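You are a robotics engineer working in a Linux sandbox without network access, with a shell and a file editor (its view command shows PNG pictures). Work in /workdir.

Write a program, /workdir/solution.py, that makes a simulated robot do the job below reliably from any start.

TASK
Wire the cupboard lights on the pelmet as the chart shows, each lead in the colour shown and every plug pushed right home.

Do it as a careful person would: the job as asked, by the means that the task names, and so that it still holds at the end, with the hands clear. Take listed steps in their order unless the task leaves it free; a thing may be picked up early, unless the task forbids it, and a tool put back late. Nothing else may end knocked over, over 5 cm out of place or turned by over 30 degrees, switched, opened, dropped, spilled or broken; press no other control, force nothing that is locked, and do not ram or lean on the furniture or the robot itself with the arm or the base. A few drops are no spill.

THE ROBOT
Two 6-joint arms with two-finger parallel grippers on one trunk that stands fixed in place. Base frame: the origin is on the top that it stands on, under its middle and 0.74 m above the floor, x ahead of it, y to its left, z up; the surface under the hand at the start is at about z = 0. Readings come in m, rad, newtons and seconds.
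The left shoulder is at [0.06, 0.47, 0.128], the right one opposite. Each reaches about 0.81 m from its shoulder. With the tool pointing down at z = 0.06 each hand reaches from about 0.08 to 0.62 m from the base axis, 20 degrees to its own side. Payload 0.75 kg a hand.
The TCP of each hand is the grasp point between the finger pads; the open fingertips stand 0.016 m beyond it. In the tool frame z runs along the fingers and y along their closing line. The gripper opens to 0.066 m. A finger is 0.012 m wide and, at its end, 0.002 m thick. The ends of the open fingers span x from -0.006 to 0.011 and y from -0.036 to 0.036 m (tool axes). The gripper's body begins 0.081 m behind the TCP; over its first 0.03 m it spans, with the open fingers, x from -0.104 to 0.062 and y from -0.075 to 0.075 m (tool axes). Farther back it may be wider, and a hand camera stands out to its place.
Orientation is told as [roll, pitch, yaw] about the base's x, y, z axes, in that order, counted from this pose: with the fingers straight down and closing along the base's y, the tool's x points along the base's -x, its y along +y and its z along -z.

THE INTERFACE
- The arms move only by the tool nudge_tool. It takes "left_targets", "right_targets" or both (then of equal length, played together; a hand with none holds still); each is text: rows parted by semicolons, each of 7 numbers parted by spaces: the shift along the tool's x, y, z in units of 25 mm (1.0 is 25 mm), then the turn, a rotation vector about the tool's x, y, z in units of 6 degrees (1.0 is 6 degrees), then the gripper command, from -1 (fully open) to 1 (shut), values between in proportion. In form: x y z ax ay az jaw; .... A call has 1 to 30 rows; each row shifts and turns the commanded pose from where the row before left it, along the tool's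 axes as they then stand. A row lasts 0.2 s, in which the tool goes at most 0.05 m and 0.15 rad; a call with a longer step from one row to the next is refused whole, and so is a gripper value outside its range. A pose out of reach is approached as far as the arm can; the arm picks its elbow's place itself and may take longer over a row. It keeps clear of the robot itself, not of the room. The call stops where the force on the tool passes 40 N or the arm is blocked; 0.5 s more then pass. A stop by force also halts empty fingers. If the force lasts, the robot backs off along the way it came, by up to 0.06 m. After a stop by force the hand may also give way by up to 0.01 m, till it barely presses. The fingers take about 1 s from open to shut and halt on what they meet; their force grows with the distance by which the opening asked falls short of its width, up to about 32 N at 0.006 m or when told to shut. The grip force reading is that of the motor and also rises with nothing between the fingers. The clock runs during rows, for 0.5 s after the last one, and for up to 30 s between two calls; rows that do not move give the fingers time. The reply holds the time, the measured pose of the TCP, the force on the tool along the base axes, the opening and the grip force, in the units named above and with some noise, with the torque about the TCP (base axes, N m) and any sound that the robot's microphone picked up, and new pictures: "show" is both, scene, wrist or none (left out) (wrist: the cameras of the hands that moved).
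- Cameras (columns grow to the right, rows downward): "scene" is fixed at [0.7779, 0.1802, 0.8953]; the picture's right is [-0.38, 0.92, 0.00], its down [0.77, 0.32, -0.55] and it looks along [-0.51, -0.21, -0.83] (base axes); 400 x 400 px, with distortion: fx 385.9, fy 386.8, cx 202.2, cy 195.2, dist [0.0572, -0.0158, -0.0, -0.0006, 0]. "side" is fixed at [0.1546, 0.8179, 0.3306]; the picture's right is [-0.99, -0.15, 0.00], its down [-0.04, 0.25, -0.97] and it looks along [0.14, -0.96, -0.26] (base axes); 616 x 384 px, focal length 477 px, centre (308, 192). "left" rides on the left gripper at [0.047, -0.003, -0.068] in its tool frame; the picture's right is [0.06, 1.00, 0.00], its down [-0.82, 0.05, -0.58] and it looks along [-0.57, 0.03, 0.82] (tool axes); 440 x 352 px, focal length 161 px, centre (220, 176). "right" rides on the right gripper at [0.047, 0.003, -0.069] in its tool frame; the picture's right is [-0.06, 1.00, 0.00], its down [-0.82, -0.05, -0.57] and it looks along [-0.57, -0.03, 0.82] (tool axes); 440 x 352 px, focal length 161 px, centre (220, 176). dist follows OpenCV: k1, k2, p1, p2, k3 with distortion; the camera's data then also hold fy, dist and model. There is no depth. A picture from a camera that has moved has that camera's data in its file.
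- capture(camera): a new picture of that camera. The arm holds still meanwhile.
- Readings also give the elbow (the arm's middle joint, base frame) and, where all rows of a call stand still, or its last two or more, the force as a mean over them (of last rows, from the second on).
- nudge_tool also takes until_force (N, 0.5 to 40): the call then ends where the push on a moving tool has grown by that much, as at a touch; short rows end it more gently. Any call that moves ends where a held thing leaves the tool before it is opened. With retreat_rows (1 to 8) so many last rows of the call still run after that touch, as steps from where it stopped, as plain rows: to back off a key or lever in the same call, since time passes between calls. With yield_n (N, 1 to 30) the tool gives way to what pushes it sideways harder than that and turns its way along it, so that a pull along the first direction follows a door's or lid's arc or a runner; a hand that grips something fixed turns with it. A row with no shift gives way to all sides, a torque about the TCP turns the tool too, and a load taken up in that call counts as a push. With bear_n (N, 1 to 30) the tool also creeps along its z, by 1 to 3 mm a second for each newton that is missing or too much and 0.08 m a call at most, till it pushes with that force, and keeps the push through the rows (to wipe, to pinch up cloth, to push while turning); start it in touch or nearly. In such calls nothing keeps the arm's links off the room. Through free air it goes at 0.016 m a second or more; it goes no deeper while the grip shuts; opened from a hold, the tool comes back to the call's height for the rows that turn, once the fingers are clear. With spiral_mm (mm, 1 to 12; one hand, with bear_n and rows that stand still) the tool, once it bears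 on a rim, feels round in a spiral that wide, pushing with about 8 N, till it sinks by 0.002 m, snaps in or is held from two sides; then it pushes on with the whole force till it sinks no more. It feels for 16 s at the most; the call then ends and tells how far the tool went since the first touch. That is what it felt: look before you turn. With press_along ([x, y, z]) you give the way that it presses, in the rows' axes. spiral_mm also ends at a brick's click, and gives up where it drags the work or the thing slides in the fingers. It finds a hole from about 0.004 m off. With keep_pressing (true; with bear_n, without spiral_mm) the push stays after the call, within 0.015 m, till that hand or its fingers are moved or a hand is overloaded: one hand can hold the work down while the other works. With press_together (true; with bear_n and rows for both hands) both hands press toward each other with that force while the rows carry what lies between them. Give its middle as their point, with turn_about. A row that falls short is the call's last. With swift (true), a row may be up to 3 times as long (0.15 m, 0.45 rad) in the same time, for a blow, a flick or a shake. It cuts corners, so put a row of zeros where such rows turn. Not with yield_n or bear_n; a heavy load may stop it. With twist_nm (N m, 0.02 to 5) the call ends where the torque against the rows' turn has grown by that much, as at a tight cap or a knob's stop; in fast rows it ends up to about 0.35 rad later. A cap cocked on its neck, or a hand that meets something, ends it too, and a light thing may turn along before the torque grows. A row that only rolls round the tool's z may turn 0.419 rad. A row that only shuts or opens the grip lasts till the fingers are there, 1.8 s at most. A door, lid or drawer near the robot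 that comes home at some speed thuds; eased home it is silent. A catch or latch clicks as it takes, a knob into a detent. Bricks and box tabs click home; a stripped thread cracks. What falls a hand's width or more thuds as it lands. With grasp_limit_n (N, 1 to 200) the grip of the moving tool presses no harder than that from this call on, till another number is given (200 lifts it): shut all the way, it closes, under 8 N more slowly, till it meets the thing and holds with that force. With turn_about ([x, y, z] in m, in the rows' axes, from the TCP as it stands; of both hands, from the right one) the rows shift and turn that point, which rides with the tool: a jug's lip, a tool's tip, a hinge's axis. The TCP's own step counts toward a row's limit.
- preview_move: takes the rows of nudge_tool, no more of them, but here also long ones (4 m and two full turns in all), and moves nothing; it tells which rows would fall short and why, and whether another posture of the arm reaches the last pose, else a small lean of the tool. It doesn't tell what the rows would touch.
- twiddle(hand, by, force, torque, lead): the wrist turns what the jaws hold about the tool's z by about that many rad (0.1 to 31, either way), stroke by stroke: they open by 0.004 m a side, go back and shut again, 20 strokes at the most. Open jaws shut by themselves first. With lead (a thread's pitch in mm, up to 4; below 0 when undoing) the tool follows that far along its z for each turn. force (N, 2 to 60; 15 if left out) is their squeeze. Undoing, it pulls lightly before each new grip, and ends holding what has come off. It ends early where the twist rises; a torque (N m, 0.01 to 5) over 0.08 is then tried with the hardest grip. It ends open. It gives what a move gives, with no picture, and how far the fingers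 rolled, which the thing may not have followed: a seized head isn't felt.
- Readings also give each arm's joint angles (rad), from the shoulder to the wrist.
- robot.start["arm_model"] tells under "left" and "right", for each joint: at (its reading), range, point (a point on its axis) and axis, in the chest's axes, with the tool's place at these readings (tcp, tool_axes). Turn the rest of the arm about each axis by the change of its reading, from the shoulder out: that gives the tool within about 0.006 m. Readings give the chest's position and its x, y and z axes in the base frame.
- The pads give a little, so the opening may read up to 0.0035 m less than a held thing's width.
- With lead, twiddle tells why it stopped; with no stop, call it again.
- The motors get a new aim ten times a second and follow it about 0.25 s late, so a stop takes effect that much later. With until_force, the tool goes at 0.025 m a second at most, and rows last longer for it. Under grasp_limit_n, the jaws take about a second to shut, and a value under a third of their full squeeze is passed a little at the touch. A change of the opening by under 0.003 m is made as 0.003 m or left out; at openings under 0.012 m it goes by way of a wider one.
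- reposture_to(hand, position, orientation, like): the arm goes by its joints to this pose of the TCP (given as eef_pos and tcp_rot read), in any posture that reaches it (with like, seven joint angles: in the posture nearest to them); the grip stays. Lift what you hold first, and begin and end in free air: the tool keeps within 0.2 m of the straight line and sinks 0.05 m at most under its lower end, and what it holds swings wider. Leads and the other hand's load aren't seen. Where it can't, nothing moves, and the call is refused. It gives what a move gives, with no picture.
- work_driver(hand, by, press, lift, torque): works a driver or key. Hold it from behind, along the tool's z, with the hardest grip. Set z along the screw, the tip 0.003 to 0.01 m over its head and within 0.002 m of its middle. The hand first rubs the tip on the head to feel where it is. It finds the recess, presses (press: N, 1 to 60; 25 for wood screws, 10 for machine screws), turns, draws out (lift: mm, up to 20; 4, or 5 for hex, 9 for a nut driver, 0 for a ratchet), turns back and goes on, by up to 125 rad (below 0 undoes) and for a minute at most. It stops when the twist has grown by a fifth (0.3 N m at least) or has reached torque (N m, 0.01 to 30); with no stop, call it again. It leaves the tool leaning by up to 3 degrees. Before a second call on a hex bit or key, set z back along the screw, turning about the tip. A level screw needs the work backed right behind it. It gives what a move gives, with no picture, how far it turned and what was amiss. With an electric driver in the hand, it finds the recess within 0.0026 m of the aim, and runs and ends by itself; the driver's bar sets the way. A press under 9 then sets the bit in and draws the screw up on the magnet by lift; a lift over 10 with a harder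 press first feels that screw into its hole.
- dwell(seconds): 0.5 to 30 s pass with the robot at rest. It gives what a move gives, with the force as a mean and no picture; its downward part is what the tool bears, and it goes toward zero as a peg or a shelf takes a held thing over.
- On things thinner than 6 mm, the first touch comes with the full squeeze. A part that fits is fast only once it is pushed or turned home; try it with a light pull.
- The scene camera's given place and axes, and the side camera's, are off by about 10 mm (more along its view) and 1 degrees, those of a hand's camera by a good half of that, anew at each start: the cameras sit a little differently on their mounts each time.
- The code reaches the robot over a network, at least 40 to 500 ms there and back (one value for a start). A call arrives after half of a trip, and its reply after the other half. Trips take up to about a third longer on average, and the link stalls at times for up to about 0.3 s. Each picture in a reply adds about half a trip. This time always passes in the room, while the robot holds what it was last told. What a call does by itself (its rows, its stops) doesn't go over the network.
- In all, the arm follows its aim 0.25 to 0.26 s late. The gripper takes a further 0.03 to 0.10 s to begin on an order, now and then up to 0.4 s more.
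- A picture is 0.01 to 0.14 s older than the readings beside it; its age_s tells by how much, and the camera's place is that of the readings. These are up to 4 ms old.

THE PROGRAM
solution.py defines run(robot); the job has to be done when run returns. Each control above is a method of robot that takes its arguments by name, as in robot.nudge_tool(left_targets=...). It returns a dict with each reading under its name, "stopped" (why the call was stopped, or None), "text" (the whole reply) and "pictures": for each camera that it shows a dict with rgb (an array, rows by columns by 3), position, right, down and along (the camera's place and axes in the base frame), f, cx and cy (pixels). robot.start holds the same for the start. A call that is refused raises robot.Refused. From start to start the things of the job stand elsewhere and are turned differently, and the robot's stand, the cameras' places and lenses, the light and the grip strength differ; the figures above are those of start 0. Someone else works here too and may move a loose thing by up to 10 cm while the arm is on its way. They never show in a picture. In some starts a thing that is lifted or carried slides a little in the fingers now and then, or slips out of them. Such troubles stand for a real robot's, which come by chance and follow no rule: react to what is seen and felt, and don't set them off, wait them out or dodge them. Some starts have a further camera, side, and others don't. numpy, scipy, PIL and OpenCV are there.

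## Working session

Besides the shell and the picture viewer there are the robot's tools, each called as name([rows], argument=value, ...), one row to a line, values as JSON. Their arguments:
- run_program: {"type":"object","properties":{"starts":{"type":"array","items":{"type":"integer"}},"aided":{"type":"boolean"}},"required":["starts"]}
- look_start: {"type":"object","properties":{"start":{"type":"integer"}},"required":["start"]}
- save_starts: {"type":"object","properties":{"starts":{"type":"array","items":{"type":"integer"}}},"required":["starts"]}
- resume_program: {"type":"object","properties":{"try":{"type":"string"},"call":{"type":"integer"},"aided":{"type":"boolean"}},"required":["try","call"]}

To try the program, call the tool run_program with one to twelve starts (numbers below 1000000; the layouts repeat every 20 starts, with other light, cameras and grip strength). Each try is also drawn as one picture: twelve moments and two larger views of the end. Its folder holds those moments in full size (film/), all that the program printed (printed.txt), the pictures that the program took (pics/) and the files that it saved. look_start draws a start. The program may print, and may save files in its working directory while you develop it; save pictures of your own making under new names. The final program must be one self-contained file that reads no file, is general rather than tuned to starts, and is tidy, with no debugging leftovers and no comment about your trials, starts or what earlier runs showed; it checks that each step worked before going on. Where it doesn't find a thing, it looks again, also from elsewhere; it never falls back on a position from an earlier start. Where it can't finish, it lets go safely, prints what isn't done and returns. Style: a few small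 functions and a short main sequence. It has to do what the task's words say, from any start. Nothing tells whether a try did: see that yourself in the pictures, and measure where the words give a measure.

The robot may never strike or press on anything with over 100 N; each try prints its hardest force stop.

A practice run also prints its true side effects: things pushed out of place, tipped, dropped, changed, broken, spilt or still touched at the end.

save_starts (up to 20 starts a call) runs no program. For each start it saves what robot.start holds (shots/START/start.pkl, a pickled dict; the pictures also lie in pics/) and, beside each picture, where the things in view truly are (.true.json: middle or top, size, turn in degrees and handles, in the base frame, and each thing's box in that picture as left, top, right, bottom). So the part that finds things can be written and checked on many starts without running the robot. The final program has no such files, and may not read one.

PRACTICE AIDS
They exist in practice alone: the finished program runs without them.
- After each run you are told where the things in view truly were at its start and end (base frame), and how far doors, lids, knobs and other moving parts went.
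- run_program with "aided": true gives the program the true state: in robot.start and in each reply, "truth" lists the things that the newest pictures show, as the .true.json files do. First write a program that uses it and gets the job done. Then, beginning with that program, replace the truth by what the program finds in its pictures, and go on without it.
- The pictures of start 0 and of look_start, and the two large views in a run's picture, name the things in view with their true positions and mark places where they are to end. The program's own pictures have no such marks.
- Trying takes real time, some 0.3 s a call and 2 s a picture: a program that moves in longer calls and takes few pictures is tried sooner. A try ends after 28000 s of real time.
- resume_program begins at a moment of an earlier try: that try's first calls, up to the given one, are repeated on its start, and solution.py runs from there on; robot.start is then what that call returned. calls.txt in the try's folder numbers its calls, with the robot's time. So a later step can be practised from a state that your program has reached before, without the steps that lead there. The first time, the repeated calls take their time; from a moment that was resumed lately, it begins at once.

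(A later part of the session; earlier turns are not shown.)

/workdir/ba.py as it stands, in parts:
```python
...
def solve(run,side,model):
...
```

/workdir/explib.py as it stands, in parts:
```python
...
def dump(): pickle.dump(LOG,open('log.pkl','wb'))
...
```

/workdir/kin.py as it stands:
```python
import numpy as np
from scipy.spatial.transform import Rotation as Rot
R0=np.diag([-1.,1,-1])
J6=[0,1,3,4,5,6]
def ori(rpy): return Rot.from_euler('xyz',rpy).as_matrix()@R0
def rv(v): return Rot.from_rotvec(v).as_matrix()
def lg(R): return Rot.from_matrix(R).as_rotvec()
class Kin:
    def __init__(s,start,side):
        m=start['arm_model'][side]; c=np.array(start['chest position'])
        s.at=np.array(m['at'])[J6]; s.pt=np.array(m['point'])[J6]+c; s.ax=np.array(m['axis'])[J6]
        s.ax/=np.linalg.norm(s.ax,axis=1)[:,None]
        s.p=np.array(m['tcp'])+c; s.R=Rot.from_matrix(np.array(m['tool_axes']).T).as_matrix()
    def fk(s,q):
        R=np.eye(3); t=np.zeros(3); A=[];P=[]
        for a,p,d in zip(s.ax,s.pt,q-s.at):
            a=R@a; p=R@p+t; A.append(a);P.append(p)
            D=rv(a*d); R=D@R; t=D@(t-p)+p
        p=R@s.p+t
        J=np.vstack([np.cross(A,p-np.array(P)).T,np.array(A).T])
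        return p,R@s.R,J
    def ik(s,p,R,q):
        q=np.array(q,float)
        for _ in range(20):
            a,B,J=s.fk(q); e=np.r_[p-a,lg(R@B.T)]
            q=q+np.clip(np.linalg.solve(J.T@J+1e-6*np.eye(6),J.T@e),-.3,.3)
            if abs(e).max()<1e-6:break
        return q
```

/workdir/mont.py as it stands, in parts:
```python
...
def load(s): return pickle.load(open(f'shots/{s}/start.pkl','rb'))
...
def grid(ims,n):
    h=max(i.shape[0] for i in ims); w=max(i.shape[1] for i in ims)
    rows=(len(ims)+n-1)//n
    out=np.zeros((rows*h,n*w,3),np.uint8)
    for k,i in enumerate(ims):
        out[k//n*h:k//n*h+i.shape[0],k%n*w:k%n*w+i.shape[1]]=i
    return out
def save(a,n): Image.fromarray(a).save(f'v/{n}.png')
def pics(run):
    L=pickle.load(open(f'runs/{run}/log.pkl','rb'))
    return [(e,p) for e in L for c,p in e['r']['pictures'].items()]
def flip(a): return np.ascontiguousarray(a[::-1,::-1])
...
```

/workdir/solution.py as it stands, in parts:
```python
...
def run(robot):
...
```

View /workdir/v/a.png

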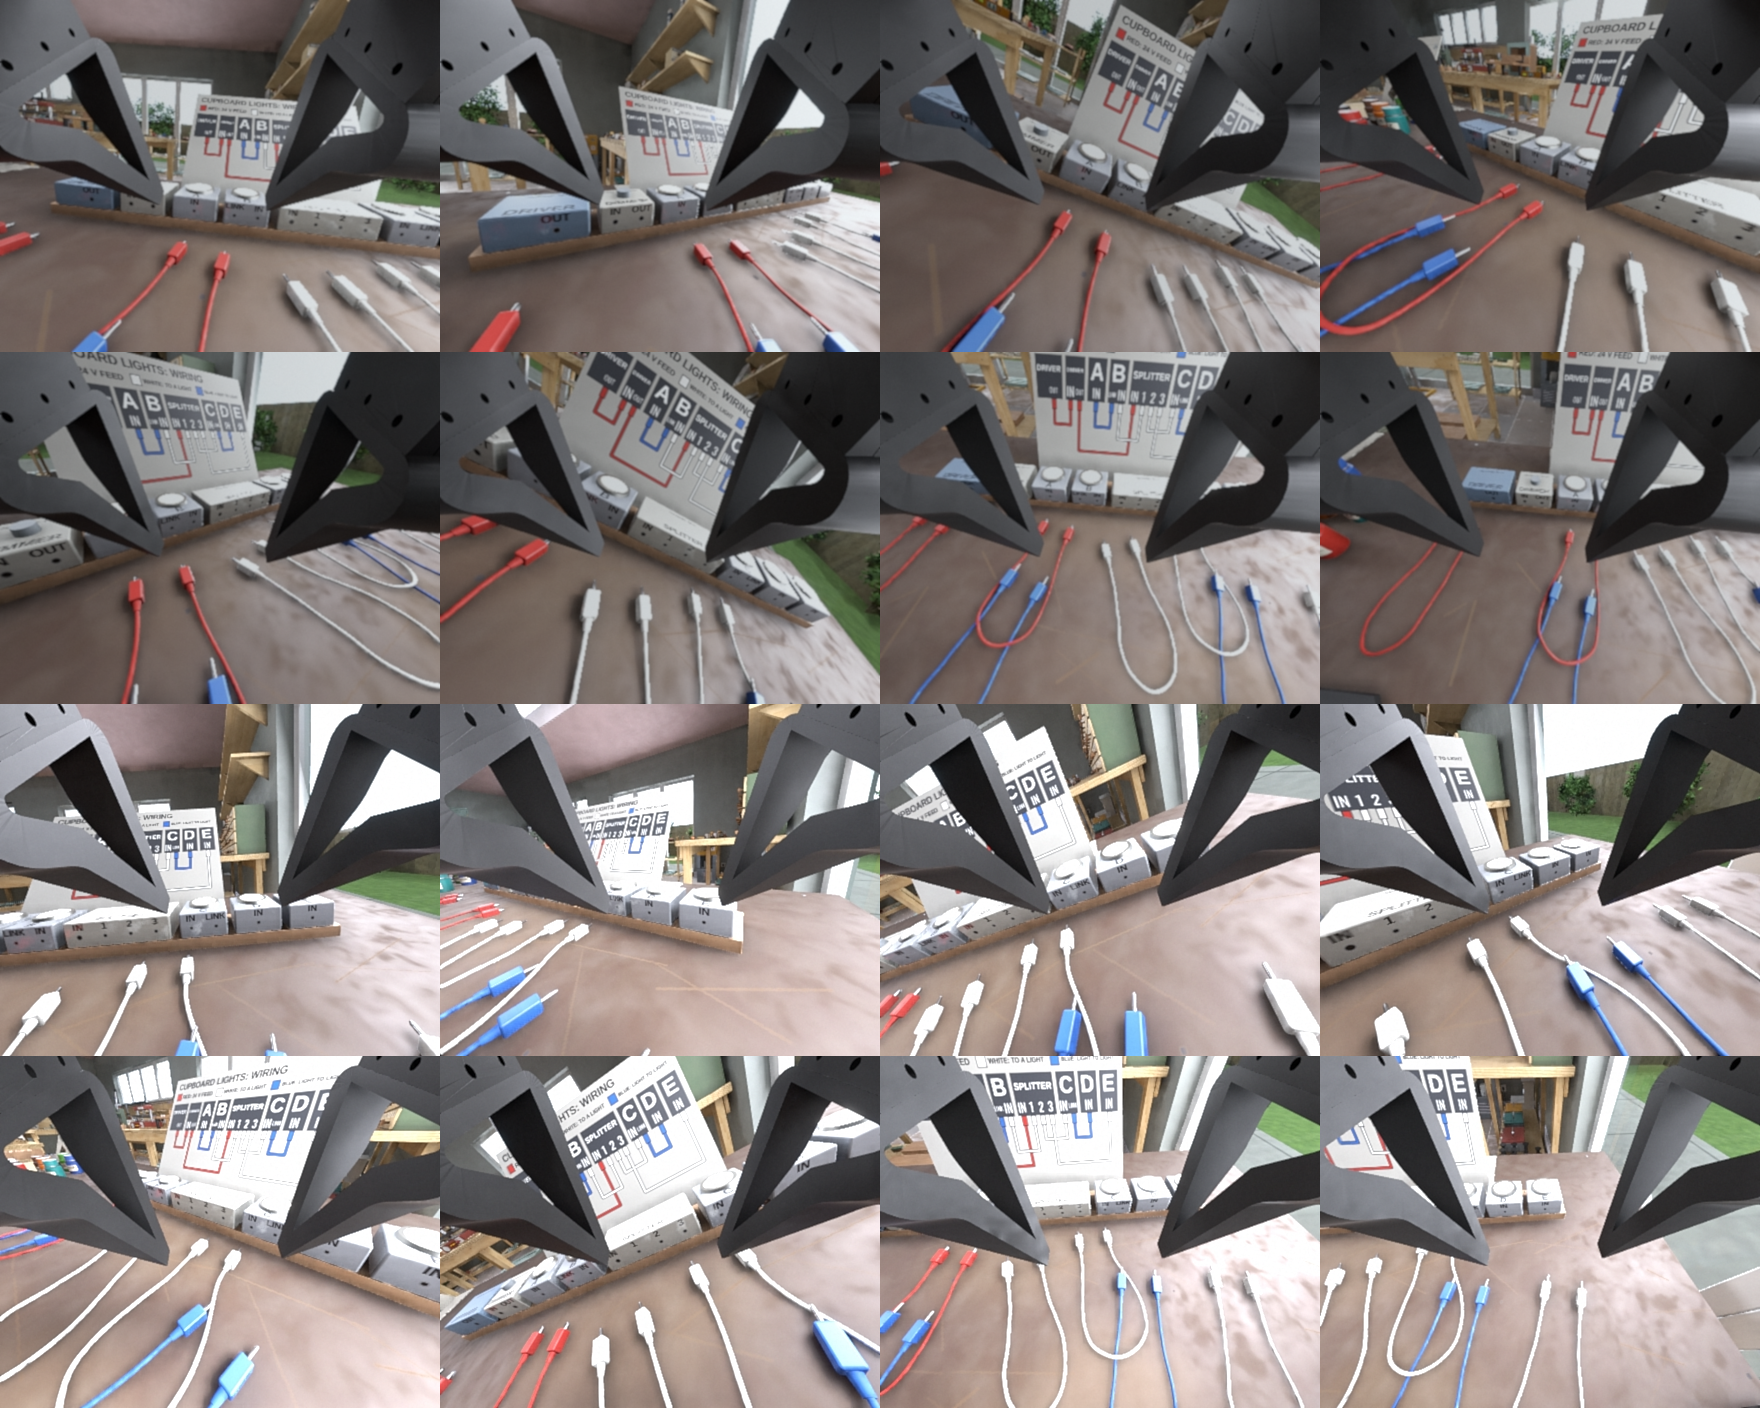

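```bash
cd /workdir && cat > t.py <<'E'
from mont import *
from kin import *
np.set_printoptions(suppress=True,precision=5,linewidth=200)
for s in (0,2,4):
  S=load(s)
  for side in ('left','right'):
    K=Kin(S,side); E=[];M=[]
    for e,p in pics(f'012_start{s}'):
        if e['side']!=side: continue
        r=e['r']; a,R,J=K.fk(np.array(r[side+'_joint angles'])[J6]); Rm=ori(r[side+'_tcp_rot'])
        E.append(np.r_[a-r[side+'_eef_pos'],lg(R@Rm.T)])
        Rc=np.array([p['right'],p['down'],p['along']]).T
        M.append(np.r_[Rm.T@(p['position']-np.array(r[side+'_eef_pos'])),lg(Rm.T@Rc)])
    print(s,side,np.mean(E,0),np.std(E,0)); print('   ',np.mean(M,0),np.std(M,0))
print(p['position'],p['right'],p['age_s'],p['cx'],p['cy'])
E
python t.py
```

```text
0 left [ 0.00006 -0.0002   0.00025  0.00009 -0.00055  0.00018] [0.00031 0.00023 0.00034 0.00042 0.00059 0.00124]
    [ 0.04729 -0.00329 -0.06966 -0.49072 -0.46288  1.45911] [0.00036 0.0003  0.00019 0.00085 0.00085 0.00046]
0 right [-0.00001 -0.00027  0.00018  0.00036 -0.00033  0.00011] [0.00032 0.0002  0.00029 0.00078 0.00076 0.00109]
    [ 0.04589  0.00254 -0.06893 -0.46999 -0.49915  1.57352] [0.00026 0.00035 0.00035 0.00062 0.00087 0.00048]
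2 left [ 0.00012  0.00016  0.00008  0.00009 -0.00023  0.00026] [0.00031 0.00015 0.00029 0.00118 0.00082 0.00088]
    [ 0.047   -0.0023  -0.06977 -0.49074 -0.46248  1.45964] [0.00039 0.00024 0.0002  0.00074 0.00079 0.00079]
2 right [-0.00008  0.00026 -0.00011  0.00056 -0.00038  0.00005] [0.00017 0.00022 0.00012 0.00044 0.00082 0.00084]
    [ 0.04708  0.00189 -0.06948 -0.47021 -0.49913  1.5739 ] [0.00037 0.00026 0.00025 0.00083 0.00031 0.00041]
4 left [-0.00004 -0.00015 -0.00009  0.00007  0.00039  0.00065] [0.00026 0.00023 0.00035 0.00049 0.001   0.00105]
    [ 0.04737 -0.00297 -0.06969 -0.49076 -0.46205  1.45786] [0.00034 0.00035 0.00009 0.00082 0.00084 0.00055]
4 right [-0.00003 -0.0004   0.00005 -0.00015 -0.00007 -0.00061] [0.00021 0.00019 0.00024 0.00087 0.00126 0.00111]
    [ 0.04618  0.00215 -0.06912 -0.46879 -0.49874  1.57301] [0.00032 0.0003  0.00034 0.00114 0.00116 0.00041]
[ 0.2354 -0.2657  0.2675] [ 0.0594  0.9983 -0.0054] 0.129 220.0 176.0
```

```bash
mkdir -p /workdir/src && cd /workdir && cat > src/a_base.py <<'E'
import cv2
import numpy as np
from scipy import ndimage
from scipy.spatial.transform import Rotation

MM = 0.001
DEG = np.pi / 180

# Sockets along the pelmet from its middle (left is positive) and their height over the table.
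SOCKET_Y = MM * np.array([311, 245, 209, 143, 80, 44, -6, -42, -78, -114, -162, -198, -261, -342])
SOCKET_Z = 34 * MM


def frame(shift=(0, 0, 0), turn=(0, 0, 0)):
    """A 4 x 4 pose from a shift and a rotation vector."""
    pose = np.eye(4)
    pose[:3, :3] = cv2.Rodrigues(np.array(turn, float))[0]
    pose[:3, 3] = shift
    return pose


def turn_of(pose):
    return Rotation.from_matrix(pose[:3, :3]).as_rotvec()


def apply(pose, points):
    return np.asarray(points, float) @ pose[:3, :3].T + pose[:3, 3]


def sample(image, places):
    """Values of an image at (column, row) places, interpolated; NaN outside."""
    flat = np.reshape(places, (-1, 2)).astype(np.float32)
    padded = np.resize(flat, (len(flat) // 1024 + 1, 1024, 2))
    values = cv2.remap(image, padded, None, cv2.INTER_LINEAR, borderValue=[np.nan] * 3)
    values = values.reshape(-1, *image.shape[2:])[:len(flat)]
    return values.reshape(np.shape(places)[:-1] + image.shape[2:])


def peaks(score, size, least):
    """Index rows of the local maxima of an array, the highest first."""
    found = np.argwhere((score == ndimage.maximum_filter(score, size)) & (score > least))
    return found[np.argsort(-score[tuple(found.T)])]


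def slope(function, x, step=1e-5):
    """Value and Jacobian of a vector function."""
    value = function(x)
    return value, np.array([(function(x + d) - value) / step for d in step * np.eye(len(x))]).T


class Chain:
    """The kinematics of one arm."""
    JOINTS = [0, 1, 3, 4, 5, 6]

    def __init__(self, start, side):
        model, chest = start["arm_model"][side], np.array(start["chest position"])
        self.home = np.array(model["at"])[self.JOINTS]
        self.limits = np.array(model["range"])[self.JOINTS]
        self.points = np.array(model["point"])[self.JOINTS] + chest
        self.axes = np.array(model["axis"])[self.JOINTS]
        self.axes /= np.linalg.norm(self.axes, axis=1, keepdims=True)
        axes = Rotation.from_matrix(np.array(model["tool_axes"]).T)
        self.tool = frame(model["tcp"] + chest, axes.as_rotvec())

    def forward(self, q):
        """The tool's pose and its Jacobian (shift, turn) at joint angles q."""
        pose, points, axes = np.eye(4), [], []
        for point, axis, angle in zip(self.points, self.axes, q - self.home):
            points.append(apply(pose, point))
            axes.append(pose[:3, :3] @ axis)
            link = frame(point, axis * angle)
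            link[:3, 3] -= link[:3, :3] @ point
            pose = pose @ link
        pose = pose @ self.tool
        return pose, np.vstack([np.cross(axes, pose[:3, 3] - points).T, np.transpose(axes)])

    def pose(self, q):
        return self.forward(q)[0]

    def inverse(self, goal, q):
        """Joint angles near q that give the pose, or None."""
        for _ in range(40):
            pose, jacobian = self.forward(q)
            error = np.r_[goal[:3, 3] - pose[:3, 3], turn_of(goal @ np.linalg.inv(pose))]
            if abs(error).max() < 1e-5:
                return q
            step = np.linalg.solve(jacobian.T @ jacobian + 1e-5 * np.eye(6), jacobian.T @ error)
            q = q + step * min(1, 0.4 / abs(step).max())
        return None


class View:
    """A hand camera's picture, with the camera's pose in the base frame."""

    def __init__(self, picture, pose):
        self.rgb = picture["rgb"].astype(np.float32)
        self.focal, self.centre = picture["f"], np.array([picture["cx"], picture["cy"]]) - 0.5
        self.pose = pose

    def project(self, points, pose=None):
        local = apply(np.linalg.inv(self.pose if pose is None else pose), points)
        return self.centre + self.focal * local[..., :2] / np.maximum(local[..., 2:], 5 * MM)

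    def colours(self, points):
        return sample(self.rgb, self.project(points))
E
cat > src/b_calib.py <<'E'


def dark_dots(view, pelmet, margin):
    """Pixel places and contrasts of the round dark spots near the row of sockets."""
    cell = 0.6 * MM
    ys, zs = np.arange(-0.47, 0.47, cell), np.arange(-margin, margin, cell) + SOCKET_Z
    face = np.stack(np.broadcast_arrays(0.0, ys[None], zs[:, None]), -1)
    light = np.log(np.nan_to_num(view.colours(apply(pelmet, face)).mean(-1)) + 15)
    light = cv2.GaussianBlur(light, (0, 0), 1.6)
    ring = [np.roll(light, (round(8 * np.sin(a)), round(9 * np.cos(a))), (0, 1))
            for a in np.arange(16) * np.pi / 8]
    contrast = np.min(ring, 0) - light
    spot = cv2.GaussianBlur(light, (0, 0), 4) - cv2.GaussianBlur(light, (0, 0), 1.5)
    spot[(contrast < 0.04) | (contrast < 0.5 * np.std(ring, 0))] *= 0.999
    places, contrasts = [], []
    for row, column in peaks(spot[9:-9, 9:-9], 9, 0.01) + 9:
        if contrast[row, column] > max(0.05, 0.7 * np.std([r[row, column] for r in ring])):
            patch = spot[row - 4:row + 5, column - 4:column + 5]
            down, across = np.subtract(ndimage.center_of_mass(np.maximum(patch - 0.5 * patch[4, 4], 0)), 4)
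            places.append(face[row, column] + cell * np.array([0, across, down]))
            contrasts.append(contrast[row, column])
    return view.project(apply(pelmet, np.reshape(places, (-1, 3)))), np.array(contrasts)


def match_dots(expected, covariance, dots, contrasts):
    """Beam search for the likeliest pairs (expected point, dot); returns its score and pairs."""
    beam = [(0.0, expected.ravel(), covariance, [])]
    for i in range(len(expected)):
        rows, grown = slice(2 * i, 2 * i + 2), []
        for score, mean, cov, pairs in beam:
            grown.append((score, mean, cov, pairs))
            inverse, offsets = np.linalg.inv(cov[rows, rows]), dots - mean[rows]
            distances = np.sum(offsets @ inverse * offsets, 1)
            gain = cov[:, rows] @ inverse
            rest = cov - gain @ cov[rows]
            worth = np.log(400 * np.minimum(contrasts, 0.4) * np.linalg.det(inverse) ** 0.5) - distances / 2
            for k in np.flatnonzero(distances < 14):
                grown.append((score + worth[k], mean + gain @ offsets[k], rest, pairs + [(i, k)]))
        beam = sorted(grown, key=lambda entry: -entry[0])[:400]
    return beam[0][0], beam[0][3]


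class Calibration:
    """A Kalman filter on the sockets as seen by the hand cameras.

    Its state is the pelmet's x, y and yaw and, for each arm, six joint offsets and the camera's
    shift and turn on its mount. Each picture also gets a little joint play of its own.
    """
    ARM_SPREAD = np.r_[np.array([0.7, 0.7, 0.7, 2.5, 2.5, 3.5]) * DEG, [5 * MM] * 3, [0.8 * DEG] * 3]
    PLAY = np.array([0.08, 0.08, 0.08, 0.15, 0.15, 0.15]) * DEG

    def __init__(self):
        self.mean = np.r_[0.43, -0.03, 0.0, np.zeros(24)]
        self.cov = np.diag(np.r_[0.05, 0.05, 6 * DEG, self.ARM_SPREAD, self.ARM_SPREAD] ** 2)

    def pelmet(self, state=None):
        """The frame at the foot of the sockets' face, x into the boxes."""
        x, y, yaw = (self.mean if state is None else state)[:3]
        return frame((x, y, 0), (0, 0, yaw))

    def camera(self, arm, q, state):
        own = state[arm.slot:arm.slot + 12]
        return arm.chain.pose(q + own[:6] + state[27:]) @ frame(own[6:9], own[9:]) @ arm.mount

    def update(self, arm, q, picture, free):
        """Take in a picture. Returns its View and the sockets, among the free ones, found in it."""
        prior, cov = np.r_[self.mean, np.zeros(6)], np.diag(np.r_[np.zeros(27), self.PLAY ** 2])
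        cov[:27, :27] = self.cov
        view, state = View(picture, self.camera(arm, q, prior)), prior
        sockets = np.c_[np.zeros(14), SOCKET_Y, np.full(14, SOCKET_Z)]

        def pixels(x):
            return view.project(apply(self.pelmet(x), sockets), self.camera(arm, q, x)).ravel()

        for noise in (1.0, 0.35):
            value, jacobian = slope(pixels, state)
            expected = (value + jacobian @ (prior - state)).reshape(14, 2)
            spread = jacobian @ cov @ jacobian.T + noise ** 2 * np.eye(28)
            near = np.linalg.norm(apply(self.pelmet(state), sockets) - view.pose[:3, 3], axis=1)
            inside = np.all(abs(value.reshape(14, 2) - view.centre) < view.centre + 20, axis=1)
            shown = [i for i in np.argsort(near) if i in free and inside[i] and near[i] < 0.38]
            if not shown:
                return view, []
            rows = np.ravel([(2 * i, 2 * i + 1) for i in shown])
            margin = 12 * MM + 6 * spread[rows[1], rows[1]] ** 0.5 * near[shown[0]] / view.focal
            dots, contrasts = dark_dots(view, self.pelmet(state), min(margin, 0.07))
            score, pairs = match_dots(expected[shown], spread[np.ix_(rows, rows)], dots, contrasts)
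            if not pairs:
                return View(picture, self.camera(arm, q, prior)), []
            found, seen = [shown[i] for i, _ in pairs], dots[[k for _, k in pairs]].ravel()
            rows = np.ravel([(2 * i, 2 * i + 1) for i in found])
            for _ in range(3):
                value, jacobian = (part[rows] for part in slope(pixels, state))
                gain = cov @ jacobian.T @ np.linalg.inv(jacobian @ cov @ jacobian.T + noise ** 2 * np.eye(len(rows)))
                state = prior + gain @ (seen - value - jacobian @ (prior - state))
            view.pose = self.camera(arm, q, state)
        self.dbg = dict(score=score, found=found, seen=seen.reshape(-1, 2), dots=dots, res=(seen - pixels(state)[rows]).reshape(-1, 2), play=state[27:])
        self.mean, self.cov = state[:27], (cov - gain @ jacobian @ cov)[:27, :27]
        return view, found
E
cat > off.py <<'E'
from mont import *
import glob,time
exec(open('src/a_base.py').read()+open('src/b_calib.py').read())
np.set_printoptions(suppress=True,precision=2,linewidth=220)
def read_pose(r,side):
    T=frame(r[side+'_eef_pos']); T[:3,:3]=Rotation.from_euler('xyz',r[side+'_tcp_rot']).as_matrix()@np.diag([-1,1,-1]); return T
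class FA:
    def __init__(s,S,side):
        s.chain=Chain(S,side); s.slot=3 if side=='left' else 15; s.side=side
        p=S['pictures'][side]; C=frame(p['position']); C[:3,:3]=Rotation.from_matrix(np.array([p['right'],p['down'],p['along']]).T).as_matrix()
        s.mount=np.linalg.inv(read_pose(S,side))@C
    def q(s,r): return s.chain.inverse(read_pose(r,s.side),np.array(r[s.side+'_joint angles'])[Chain.JOINTS])
def calib(run,verbose=True):
    S=load(int(run.split('start')[1])%20); A={k:FA(S,k) for k in ('left','right')}; C=Calibration(); out=[]
    for e,p in pics(run):
        a=A[e['side']]; C.dbg=None; q=a.q(e['r'])
        v,f=C.update(a,q,p,range(14)); out.append((a,q,p,v,C.dbg))
        if verbose and f: print(e['side'][0],'%.1f'%C.dbg['score'],sorted(map(int,f)),len(C.dbg['dots']),'rms %.2f'%C.dbg['res'].std(),C.dbg['play']/DEG)
    print(run,C.mean[:3]*[1e3,1e3,57.3],[int(len(o[4]['found'])) if o[4] else 0 for o in out])
    for k in (3,15): print('   ',C.mean[k:k+12]/np.r_[[DEG]*6,[MM]*3,[DEG]*3],np.sqrt(np.diag(C.cov))[k:k+12]/np.r_[[DEG]*6,[MM]*3,[DEG]*3] if verbose else '')
    return C,out
def show(C,out,name='a'):
    ims=[]
    for a,q,p,v,d in out:
        im=p['rgb'].copy()
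        for u in v.project(apply(C.pelmet(),np.c_[np.zeros(14),SOCKET_Y,np.full(14,SOCKET_Z)])):
            if abs(u).max()<2000: cv2.circle(im,(int(u[0]*16),int(u[1]*16)),7*16,(255,255,0),1,cv2.LINE_AA,4)
        if d:
            for u in d['seen']: cv2.circle(im,(int(u[0]*16),int(u[1]*16)),5*16,(0,255,0),1,cv2.LINE_AA,4)
        ims.append(flip(im)[90:290])
    save(grid(ims,4),name)
if __name__=='__main__':
    t=time.time(); C,out=calib(sys.argv[1]); print(time.time()-t); show(C,out)
E
python off.py 012_start0
```

```text
l 33.1 [0, 1, 2, 3, 4, 5, 6, 7] 18 rms 0.10 [ 0.    0.01  0.01  0.01  0.   -0.  ]
l 12.9 [0, 1, 2] 22 rms 0.08 [ 0.01 -0.   -0.   -0.02 -0.   -0.03]
l 47.3 [0, 1, 2, 3, 4, 5, 6, 7] 17 rms 0.08 [ 0.01 -0.    0.01  0.02  0.02  0.01]
l 28.0 [0, 1, 2, 4, 5] 12 rms 0.05 [-0.02  0.    0.01  0.01  0.02  0.02]
l 33.8 [0, 3, 4, 5, 6, 7] 13 rms 0.06 [-0.01 -0.01 -0.01  0.01 -0.01  0.01]
l 46.9 [3, 4, 5, 6, 7, 8, 9, 10] 19 rms 0.22 [ 0.    0.01 -0.01 -0.01 -0.01  0.01]
l 30.2 [1, 2, 3, 4, 5] 7 rms 0.02 [ 0.    0.01  0.01  0.03 -0.    0.01]
l 18.2 [0, 1, 2] 8 rms 0.04 [ 0.    0.01  0.01  0.01  0.03 -0.  ]
r 39.5 [4, 5, 6, 7, 8, 9, 10, 11, 12, 13] 19 rms 0.34 [-0.01 -0.   -0.    0.01  0.01  0.01]
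r 21.2 [9, 10, 11, 12, 13] 13 rms 0.25 [ 0.01 -0.01 -0.01  0.01 -0.01  0.  ]
r 37.4 [4, 5, 6, 8, 9, 10, 11, 13] 17 rms 0.40 [-0.02 -0.03  0.   -0.04  0.03 -0.02]
r 36.1 [5, 6, 8, 9, 10, 11, 12] 15 rms 0.30 [ 0.02  0.   -0.   -0.03 -0.02 -0.06]
r 33.9 [3, 4, 5, 6, 7, 8, 9, 12] 13 rms 0.29 [-0.13 -0.01  0.   -0.22 -0.05 -0.07]
r 40.9 [1, 2, 3, 4, 5, 6, 7, 8, 11] 17 rms 0.31 [-0.02 -0.09  0.09  0.02  0.13 -0.11]
r 35.3 [5, 6, 7, 8, 9, 10, 11] 16 rms 0.30 [-0.07  0.02  0.02 -0.19 -0.   -0.01]
r 24.1 [9, 10, 11, 12, 13] 8 rms 0.34 [ 0.01  0.   -0.01 -0.07 -0.02 -0.03]
012_start0 [456.94 -50.41  -0.52] [8, 3, 8, 5, 6, 8, 5, 3, 10, 5, 8, 7, 8, 9, 7, 5]
    [-0.25 -0.13  0.1   2.32  0.7  -2.5   1.89 -0.8   7.52 -0.06  0.62  0.13] [0.18 0.29 0.34 0.2  0.24 0.82 0.92 0.82 1.73 0.2  0.21 0.78]
    [-0.97 -0.39  0.27  2.78  2.66  5.49 -2.31  0.44 -4.25 -0.7  -0.14  0.51] [0.2  0.25 0.29 0.18 0.23 0.8  0.79 0.77 1.45 0.17 0.18 0.78]
1.8147060871124268
```

View /workdir/v/a.png

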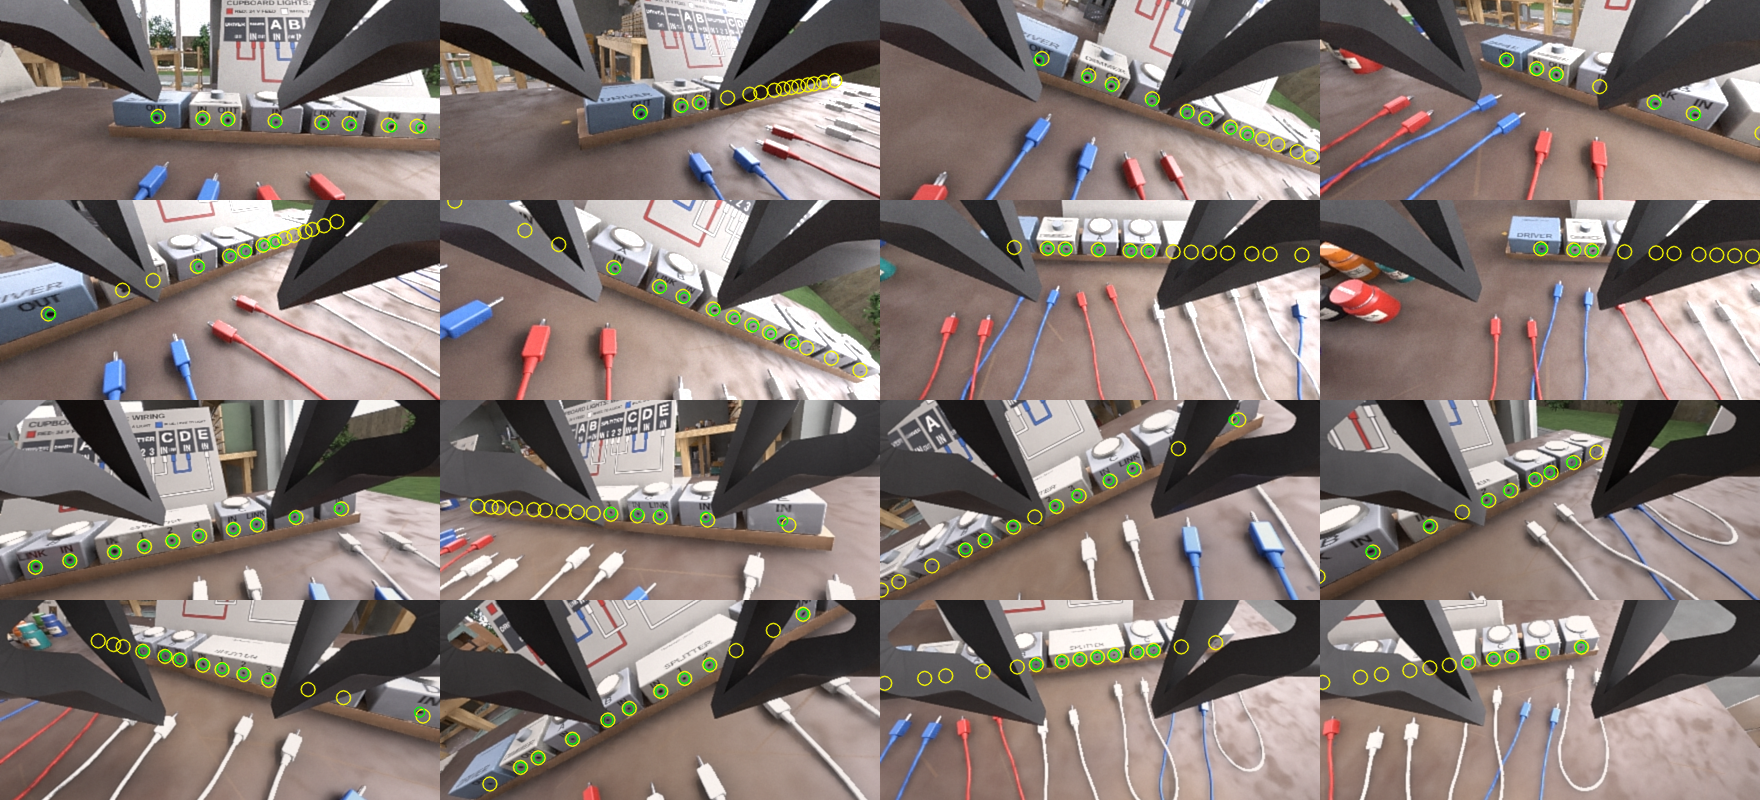

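```bash
cd /workdir && cat > t.py <<'E'
from off import *
D=[]
for s in range(0,20,2):
    C,out=calib(f'012_start{s}',False); D.append((s,C.mean,[(a.slot,a.chain,a.mount,q,d['found'],d['seen']) for a,q,p,v,d in out if d]))
from scipy.optimize import least_squares
# batch per start with shared socket corrections: linearise and stack
def fit(Y,Z):
    N=np.zeros((28,28));b=np.zeros(28)
    for k,(s,m,obs) in enumerate(D):
        C=Calibration(); P0=np.linalg.inv(C.cov); m0=C.mean
        H=np.zeros((55,55));g=np.zeros(55); H[:27,:27]=P0; g[:27]=P0@(m0-m); rs=[]
        for slot,ch,mo,q,f,seen in obs:
            class a: pass
            a.slot=slot;a.chain=ch;a.mount=mo
            def px(x):
                cam=C.camera(a,q,x[:33]); X=apply(C.pelmet(x),np.c_[np.zeros(14),Y+x[33:47],Z+x[47:]])[f]
                l=apply(np.linalg.inv(cam),X); return (np.array([219.5,175.5])+160.7*l[:,:2]/l[:,2:]).ravel()
            v,J=slope(px,np.r_[m,np.zeros(34)]); r=seen.ravel()-v
            Js=J[:,27:33]; Rm=Js@np.diag(C.PLAY**2)@Js.T; rr=r-Rm@np.linalg.solve(Rm+0.15**2*np.eye(len(r)),r); rs+=list(rr)
            W=np.linalg.inv(Rm+np.diag(0.15**2+0.5*rr**2)); J=np.c_[J[:,:27],J[:,33:]]
            H+=J.T@W@J; g+=J.T@W@r
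        A=np.linalg.inv(H[:27,:27]); N+=H[27:,27:]-H[27:,:27]@A@H[:27,27:]; b+=g[27:]-H[27:,:27]@A@g[:27]
        D[k]=(s,m+A@g[:27],obs); print('%.2f'%np.median(np.abs(rs)),end=' ')
    N+=np.eye(28)/0.01**2; N[6,6]+=1e12; N[20,20]+=1e12
    d=np.linalg.solve(N,b); return Y+d[:14],Z+d[14:],np.sqrt(np.diag(np.linalg.inv(N)))
Y,Z=SOCKET_Y.copy(),np.full(14,SOCKET_Z)
for i in range(5): Y,Z,sd=fit(Y,Z); print()
print(Y*1e3,np.diff(Y)*1e3,Z*1e3,sd*1e3,sep='\n')
for s,m,o in D: print(s,m[:3]*[1e3,1e3,57.3],m[3:15]/np.r_[[DEG]*6,[MM]*3,[DEG]*3],m[15:]/np.r_[[DEG]*6,[MM]*3,[DEG]*3])
E
python t.py | grep -v '^    '
```

```text
012_start0 [456.94 -50.41  -0.52] [8, 3, 8, 5, 6, 8, 5, 3, 10, 5, 8, 7, 8, 9, 7, 5]
012_start2 [469.04  45.24  -0.94] [11, 5, 9, 7, 7, 9, 6, 4, 10, 3, 7, 7, 9, 7, 6, 2]
012_start4 [458.21   0.75  -0.72] [10, 4, 7, 7, 9, 8, 6, 3, 9, 4, 6, 6, 7, 8, 7, 4]
012_start6 [416.01   4.34   0.11] [9, 6, 7, 7, 7, 8, 3, 3, 9, 8, 7, 8, 6, 8, 6, 4]
012_start8 [416.4  -47.47  -0.26] [7, 3, 7, 5, 8, 8, 5, 2, 10, 9, 7, 8, 7, 6, 6, 4]
012_start10 [462.39  45.74  -0.76] [11, 5, 7, 7, 8, 8, 6, 4, 9, 3, 8, 8, 9, 8, 6, 2]
012_start12 [415.92   1.48  -0.36] [9, 6, 8, 7, 7, 8, 4, 3, 9, 8, 7, 7, 7, 8, 5, 4]
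012_start14 [465.22  -3.83  -1.06] [10, 4, 8, 7, 7, 8, 6, 4, 10, 5, 6, 6, 7, 9, 7, 5]
012_start16 [464.36  -3.23  -0.82] [10, 4, 7, 6, 7, 8, 6, 4, 10, 4, 9, 7, 7, 9, 6, 4]
012_start18 [461.33  -1.47  -0.75] [10, 4, 7, 7, 9, 8, 5, 3, 10, 4, 7, 6, 8, 8, 7, 3]
0.08 0.08 0.07 0.08 0.08 0.07 0.08 0.08 0.07 0.06 
0.07 0.07 0.06 0.07 0.07 0.07 0.07 0.05 0.07 0.06 
0.03 0.03 0.03 0.02 0.03 0.03 0.02 0.02 0.03 0.02 
0.03 0.03 0.02 0.02 0.03 0.03 0.02 0.02 0.03 0.02 
0.03 0.03 0.02 0.02 0.03 0.03 0.02 0.02 0.03 0.02 
[ 312.05  246.02  210.04  143.99   80.99   44.98   -6.    -42.04  -78.04 -114.07 -165.08 -201.09 -264.11 -345.14]
[-66.04 -35.98 -66.05 -63.   -36.01 -50.98 -36.04 -36.   -36.03 -51.01 -36.01 -63.02 -81.03]
[33.38 33.52 33.56 33.67 33.8  33.87 34.   34.05 34.13 34.19 34.32 34.41 34.55 34.7 ]
[0.29 0.21 0.18 0.13 0.08 0.05 0.   0.04 0.07 0.09 0.13 0.16 0.22 0.31 0.29 0.23 0.2  0.14 0.09 0.06 0.   0.05 0.07 0.1  0.15 0.18 0.24 0.31]
0 [457.64 -49.04  -0.18] [-0.44 -0.39  0.44  2.39  0.61 -2.49  2.3  -0.08  7.49  0.18  0.67  0.13] [-0.92 -0.25 -0.14  2.65  2.87  5.46 -0.3  -0.91 -5.23 -0.59 -0.26  0.29]
2 [470.73  48.55  -0.23] [-0.44 -0.09  0.07  2.33 -2.57  0.63  1.23 -5.51 -7.15 -0.69 -0.17 -0.03] [ 0.09  0.18 -0.02 -1.53 -0.98  2.05  0.02  3.92 -0.73  0.03 -0.52  0.11]
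4 [459.46   2.39  -0.29] [ 1.21  0.21 -0.07 -2.88  0.68  3.33 -0.93  0.17  6.78 -0.2   0.46 -0.17] [-0.4  -0.14 -0.25  1.43  2.33 -0.96  1.13 -5.44  1.3   0.39  0.33 -0.05]
6 [417.95   7.22   0.64] [-0.53 -0.28  0.11 -0.41  0.54 -1.36  6.52 -1.38 -4.82 -0.2   0.03  0.07] [-0.02 -0.33  0.03  2.07 -2.25  3.88  2.12  0.71 -0.67 -0.27  0.25  0.2 ]
8 [418.43 -45.     0.2 ] [ 0.52  0.32 -0.12 -2.27 -0.64  0.4  -3.42  2.12  1.88 -0.39  0.14 -0.02] [-0.01  0.07 -0.4   1.23 -1.15  1.34 -3.05 -6.09  7.27 -0.22  0.04  0.07]
10 [463.41  47.83  -0.33] [-0.37  0.02 -0.09  2.31 -0.32 -2.52  9.49 -2.14  2.83  0.16 -0.23  0.13] [ 0.31 -0.05 -0.08 -1.73  1.18  1.53  5.71  2.76  3.99 -0.28  0.48  0.08]
12 [417.68   4.14   0.12] [-0.13 -0.08  0.38 -0.69 -0.87 -1.64  2.98 -1.14 -2.79  0.07 -0.05  0.09] [-0.59  0.24 -0.31  1.63 -0.26 -0.97  5.74 -2.42  0.03 -0.54  0.59 -0.05]
14 [467.44  -0.74  -0.44] [ 0.59  0.27 -0.17 -0.33 -1.87 -2.23  1.12  0.98  5.57 -0.5  -0.12  0.12] [ -0.52  -0.14   0.16   0.06   0.19   0.71 -10.02  -4.41   6.16   0.08   0.34   0.04]
16 [465.18  -0.86  -0.41] [ 0.64  0.09  0.32 -0.8  -1.69  0.28  0.81  3.06  1.   -0.49 -0.07 -0.01] [-0.61 -0.12  0.19  0.34  0.83 -0.43 -3.78  4.15  4.91  0.11 -0.17 -0.02]
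18 [462.96   1.53  -0.11] [ -0.07  -0.32   0.26   0.64  -0.     1.54   9.3    2.58 -10.74   0.08   0.45  -0.08] [-0.46 -0.18  0.12  0.74  1.    5.3  -3.04  0.7  -2.5   0.45 -0.03  0.28]
```

```bash
cd /workdir && sed -i 's/^SOCKET_Y = .*/SOCKET_Y = MM * np.array([312, 246, 210, 144, 81, 45, -6, -42, -78, -114, -165, -201, -264, -345])/; ' src/a_base.py && sed -i 's/for noise in (1.0, 0.35)/for noise in (1.0, 0.2)/' src/b_calib.py && cat > t.py <<'E'
from off import *
ims=[];ALL={}
for s in range(0,20,2):
    C,out=calib(f'012_start{s}',s==0); ALL[s]=(C.mean,[(a.side,q,v.pose) for a,q,p,v,d in out])
    for k in (1,9):
        a,q,p,v,d=out[k]; own=C.mean[a.slot:a.slot+12]
        w=View(p,frame(own[6:9],own[9:])@a.mount)
        for sg in (-1,1):
            xs=np.arange(-20,12,0.16)*MM; ys=(np.arange(-8,8,0.16)-sg*35)[::-1]*MM
            im=np.nan_to_num(w.colours(np.stack(np.broadcast_arrays(xs[:,None],ys[None],0.016),-1)))
            im=np.clip(im*1.5,0,255).astype(np.uint8)
            im[125,::3]=[0,255,0]; im[::3,50-sg*12]=[0,255,0]; ims.append(im)
save(grid(ims,16),'a'); pickle.dump(ALL,open('cal012.pkl','wb'))
E
python t.py | head -20
```

```text
l 39.7 [0, 1, 2, 3, 4, 5, 6, 7] 18 rms 0.04 [ 0.    0.01  0.01  0.01  0.   -0.  ]
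l 14.1 [0, 1, 2] 22 rms 0.03 [ 0.01 -0.01 -0.   -0.03 -0.   -0.04]
l 54.0 [0, 1, 2, 3, 4, 5, 6, 7] 18 rms 0.04 [ 0.   -0.01  0.    0.03  0.01  0.02]
l 31.8 [0, 1, 2, 4, 5] 13 rms 0.02 [-0.02  0.01  0.01  0.02  0.01  0.03]
l 38.0 [0, 3, 4, 5, 6, 7] 14 rms 0.05 [-0.01 -0.02 -0.01  0.   -0.02  0.01]
l 57.1 [3, 4, 5, 6, 7, 8, 9, 10] 20 rms 0.04 [ 0.   -0.01 -0.02 -0.01 -0.03 -0.01]
l 33.9 [1, 2, 3, 4, 5] 7 rms 0.03 [-0.01  0.01  0.    0.03 -0.03  0.03]
l 20.3 [0, 1, 2] 8 rms 0.03 [0.   0.02 0.02 0.02 0.04 0.  ]
r 56.9 [4, 5, 6, 7, 8, 9, 10, 11, 12, 13] 19 rms 0.04 [-0.01 -0.    0.    0.01  0.01  0.01]
r 27.1 [9, 10, 11, 12, 13] 12 rms 0.05 [ 0.01 -0.01 -0.   -0.01 -0.01 -0.02]
r 53.6 [4, 5, 6, 8, 9, 10, 11, 13] 16 rms 0.04 [-0.02 -0.02  0.01 -0.09  0.04 -0.06]
r 46.4 [5, 6, 8, 9, 10, 11, 12] 15 rms 0.03 [-0.03  0.04  0.02 -0.01  0.   -0.  ]
r 53.2 [3, 4, 5, 6, 7, 8, 9, 12] 13 rms 0.05 [-0.03 -0.04 -0.   -0.05  0.   -0.03]
r 63.1 [1, 2, 3, 4, 5, 6, 7, 8, 11] 15 rms 0.05 [ 0.02 -0.04  0.02 -0.03  0.09 -0.06]
r 47.4 [5, 6, 7, 8, 9, 10, 11] 16 rms 0.05 [-0.04  0.    0.01 -0.15  0.02 -0.02]
r 32.0 [9, 10, 11, 12, 13] 8 rms 0.05 [-0.03  0.01  0.01 -0.14  0.04  0.  ]
012_start0 [457.64 -49.38  -0.27] [8, 3, 8, 5, 6, 8, 5, 3, 10, 5, 8, 7, 8, 9, 7, 5]
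    [-0.4  -0.39  0.39  2.33  0.61 -2.56  2.16 -0.05  7.63  0.08  0.65  0.13] [0.16 0.25 0.29 0.18 0.21 0.81 0.77 0.7  1.42 0.16 0.17 0.78]
    [-0.94 -0.31 -0.06  2.7   2.84  5.56 -0.42 -0.92 -5.06 -0.64 -0.25  0.28] [0.17 0.21 0.25 0.16 0.19 0.8  0.64 0.67 1.15 0.14 0.14 0.78]
012_start2 [470.86  48.06  -0.34] [11, 5, 8, 7, 7, 9, 6, 4, 10, 3, 6, 7, 9, 8, 6, 2]
```

View /workdir/v/a.png

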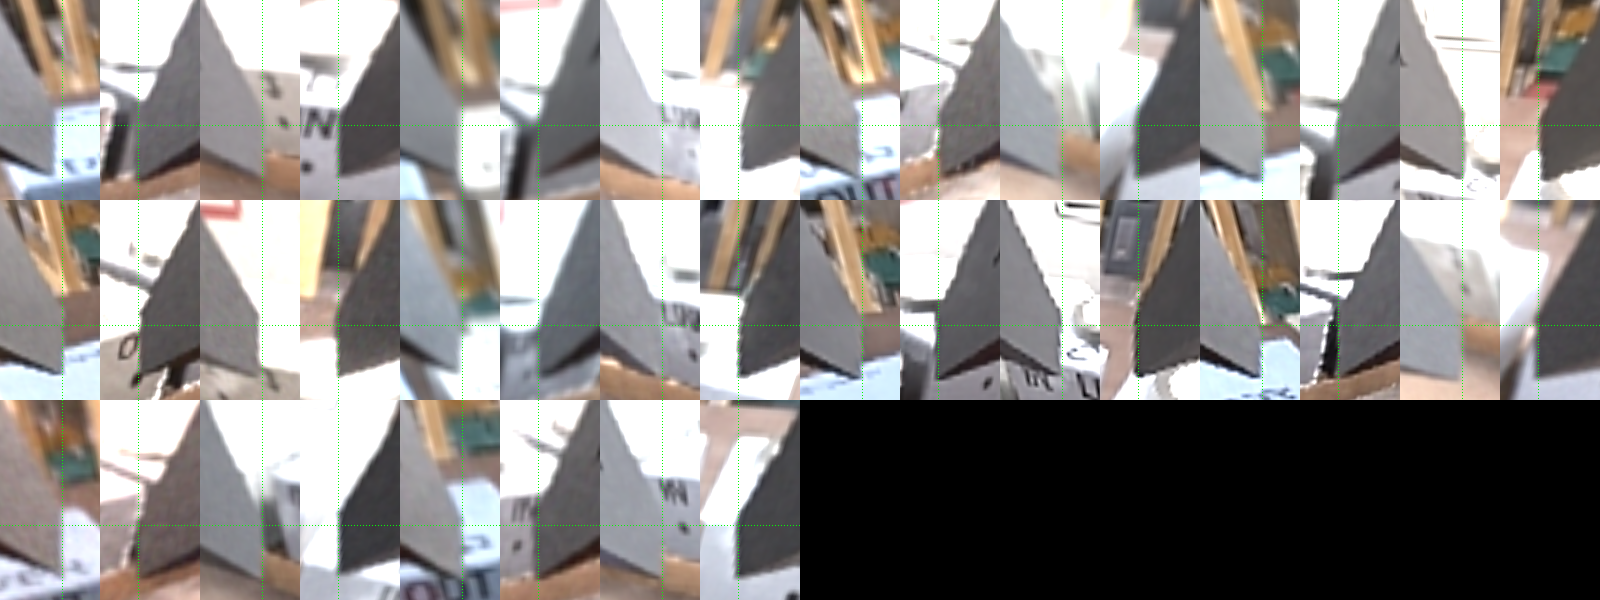

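```bash
cd /workdir && cat >> off.py <<'E'
E
python - <<'E'
import re
s=open('/workdir/off.py').read()
s=s.replace("if __name__=='__main__':","""def truth(s):
    out=[]
    for f in glob.glob(f'shots/{s%20}/pics/*.true.json'):
        T=json.load(open(f)); T=T['things'] if isinstance(T,dict) else T
        for t in T:
            if 'plug' in t['name'] and all(np.linalg.norm(np.array(t['centre'])-o[1])>0.005 for o in out): out.append((t['name'].split()[0],np.array(t['centre']),np.radians(t['yaw']+90)))
    return sorted(out,key=lambda o:-o[1][1])
def views(s):
    m,V=pickle.load(open('cal012.pkl','rb'))[s]
    return m,[View(p,v[2]) for (e,p),v in zip(pics(f'012_start{s}'),V)]
if __name__=='__main__':""")
open('/workdir/off.py','w').write(s)
E
cat > t.py <<'E'
from off import *
ims=[]
for s in (0,6,14):
    m,V=views(s)
    for col,c,h in truth(s):
        best=None
        for v in V:
            u=v.project(c); d=np.linalg.norm(c-v.pose[:3,3])
            if 30<u[0]<410 and 25<u[1]<140 and (best is None or d<best[0]): best=(d,v)
        if best is None or best[0]>0.175: continue
        T=frame((c[0],c[1],0),(0,0,h)); xs=np.arange(35,-45,-0.2)*MM; ys=np.arange(16,-16,-0.2)*MM
        im=np.nan_to_num(best[1].colours(apply(T,np.stack(np.broadcast_arrays(xs[:,None],ys[None],0.013),-1)))).astype(np.uint8)
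        im[25::50,::4]=[0,255,0]; im[175,::2]=[255,255,0]; im[::6,80]=[0,255,0]; cv2.putText(im,str(s),(0,20),0,0.6,(255,255,0)); ims.append(im)
save(grid(ims[:20],10),'a')
E
python t.py
```

```text
(no output)
```

View /workdir/v/a.png

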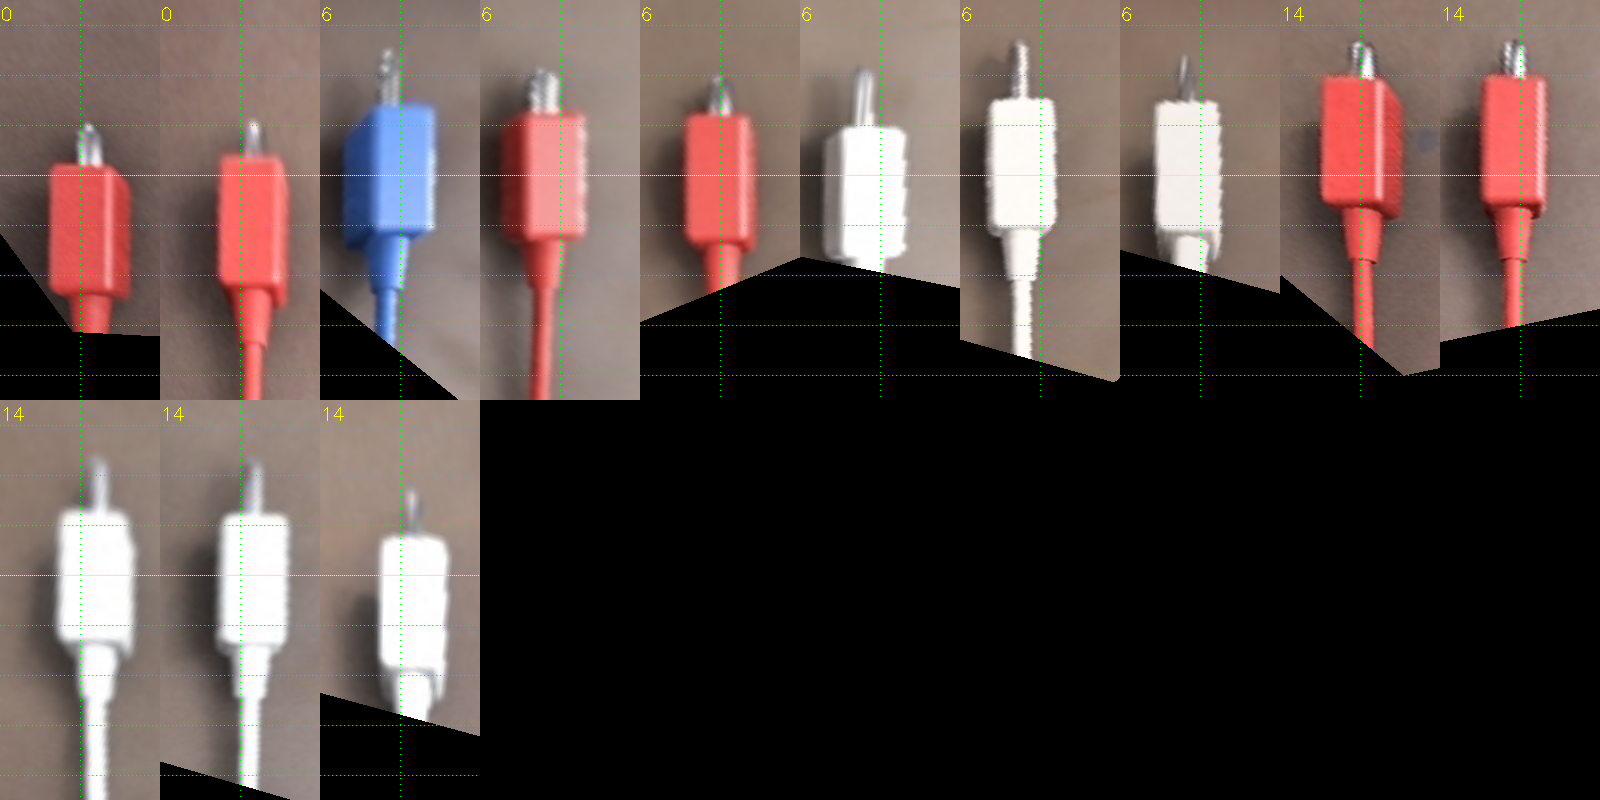

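```bash
cd /workdir && cat > t.py <<'E'
from off import *
ims=[]
for s in (2,4,8,10,14,16):
    m,V=views(s)
    for k,(y0,y1) in ((6,(0.4,-0.1)),(14,(0.1,-0.45))):
        xs=np.arange(0.48,0.15,-0.0013); ys=np.arange(y0,y1,-0.0013)
        im=np.nan_to_num(V[k].colours(np.stack(np.broadcast_arrays(xs[:,None],ys[None],0.007),-1))).astype(np.uint8)
        cv2.putText(im,str(s),(0,20),0,0.6,(255,255,0)); ims.append(im)
save(grid(ims,4),'a')
E
python t.py
```

```text
(no output)
```

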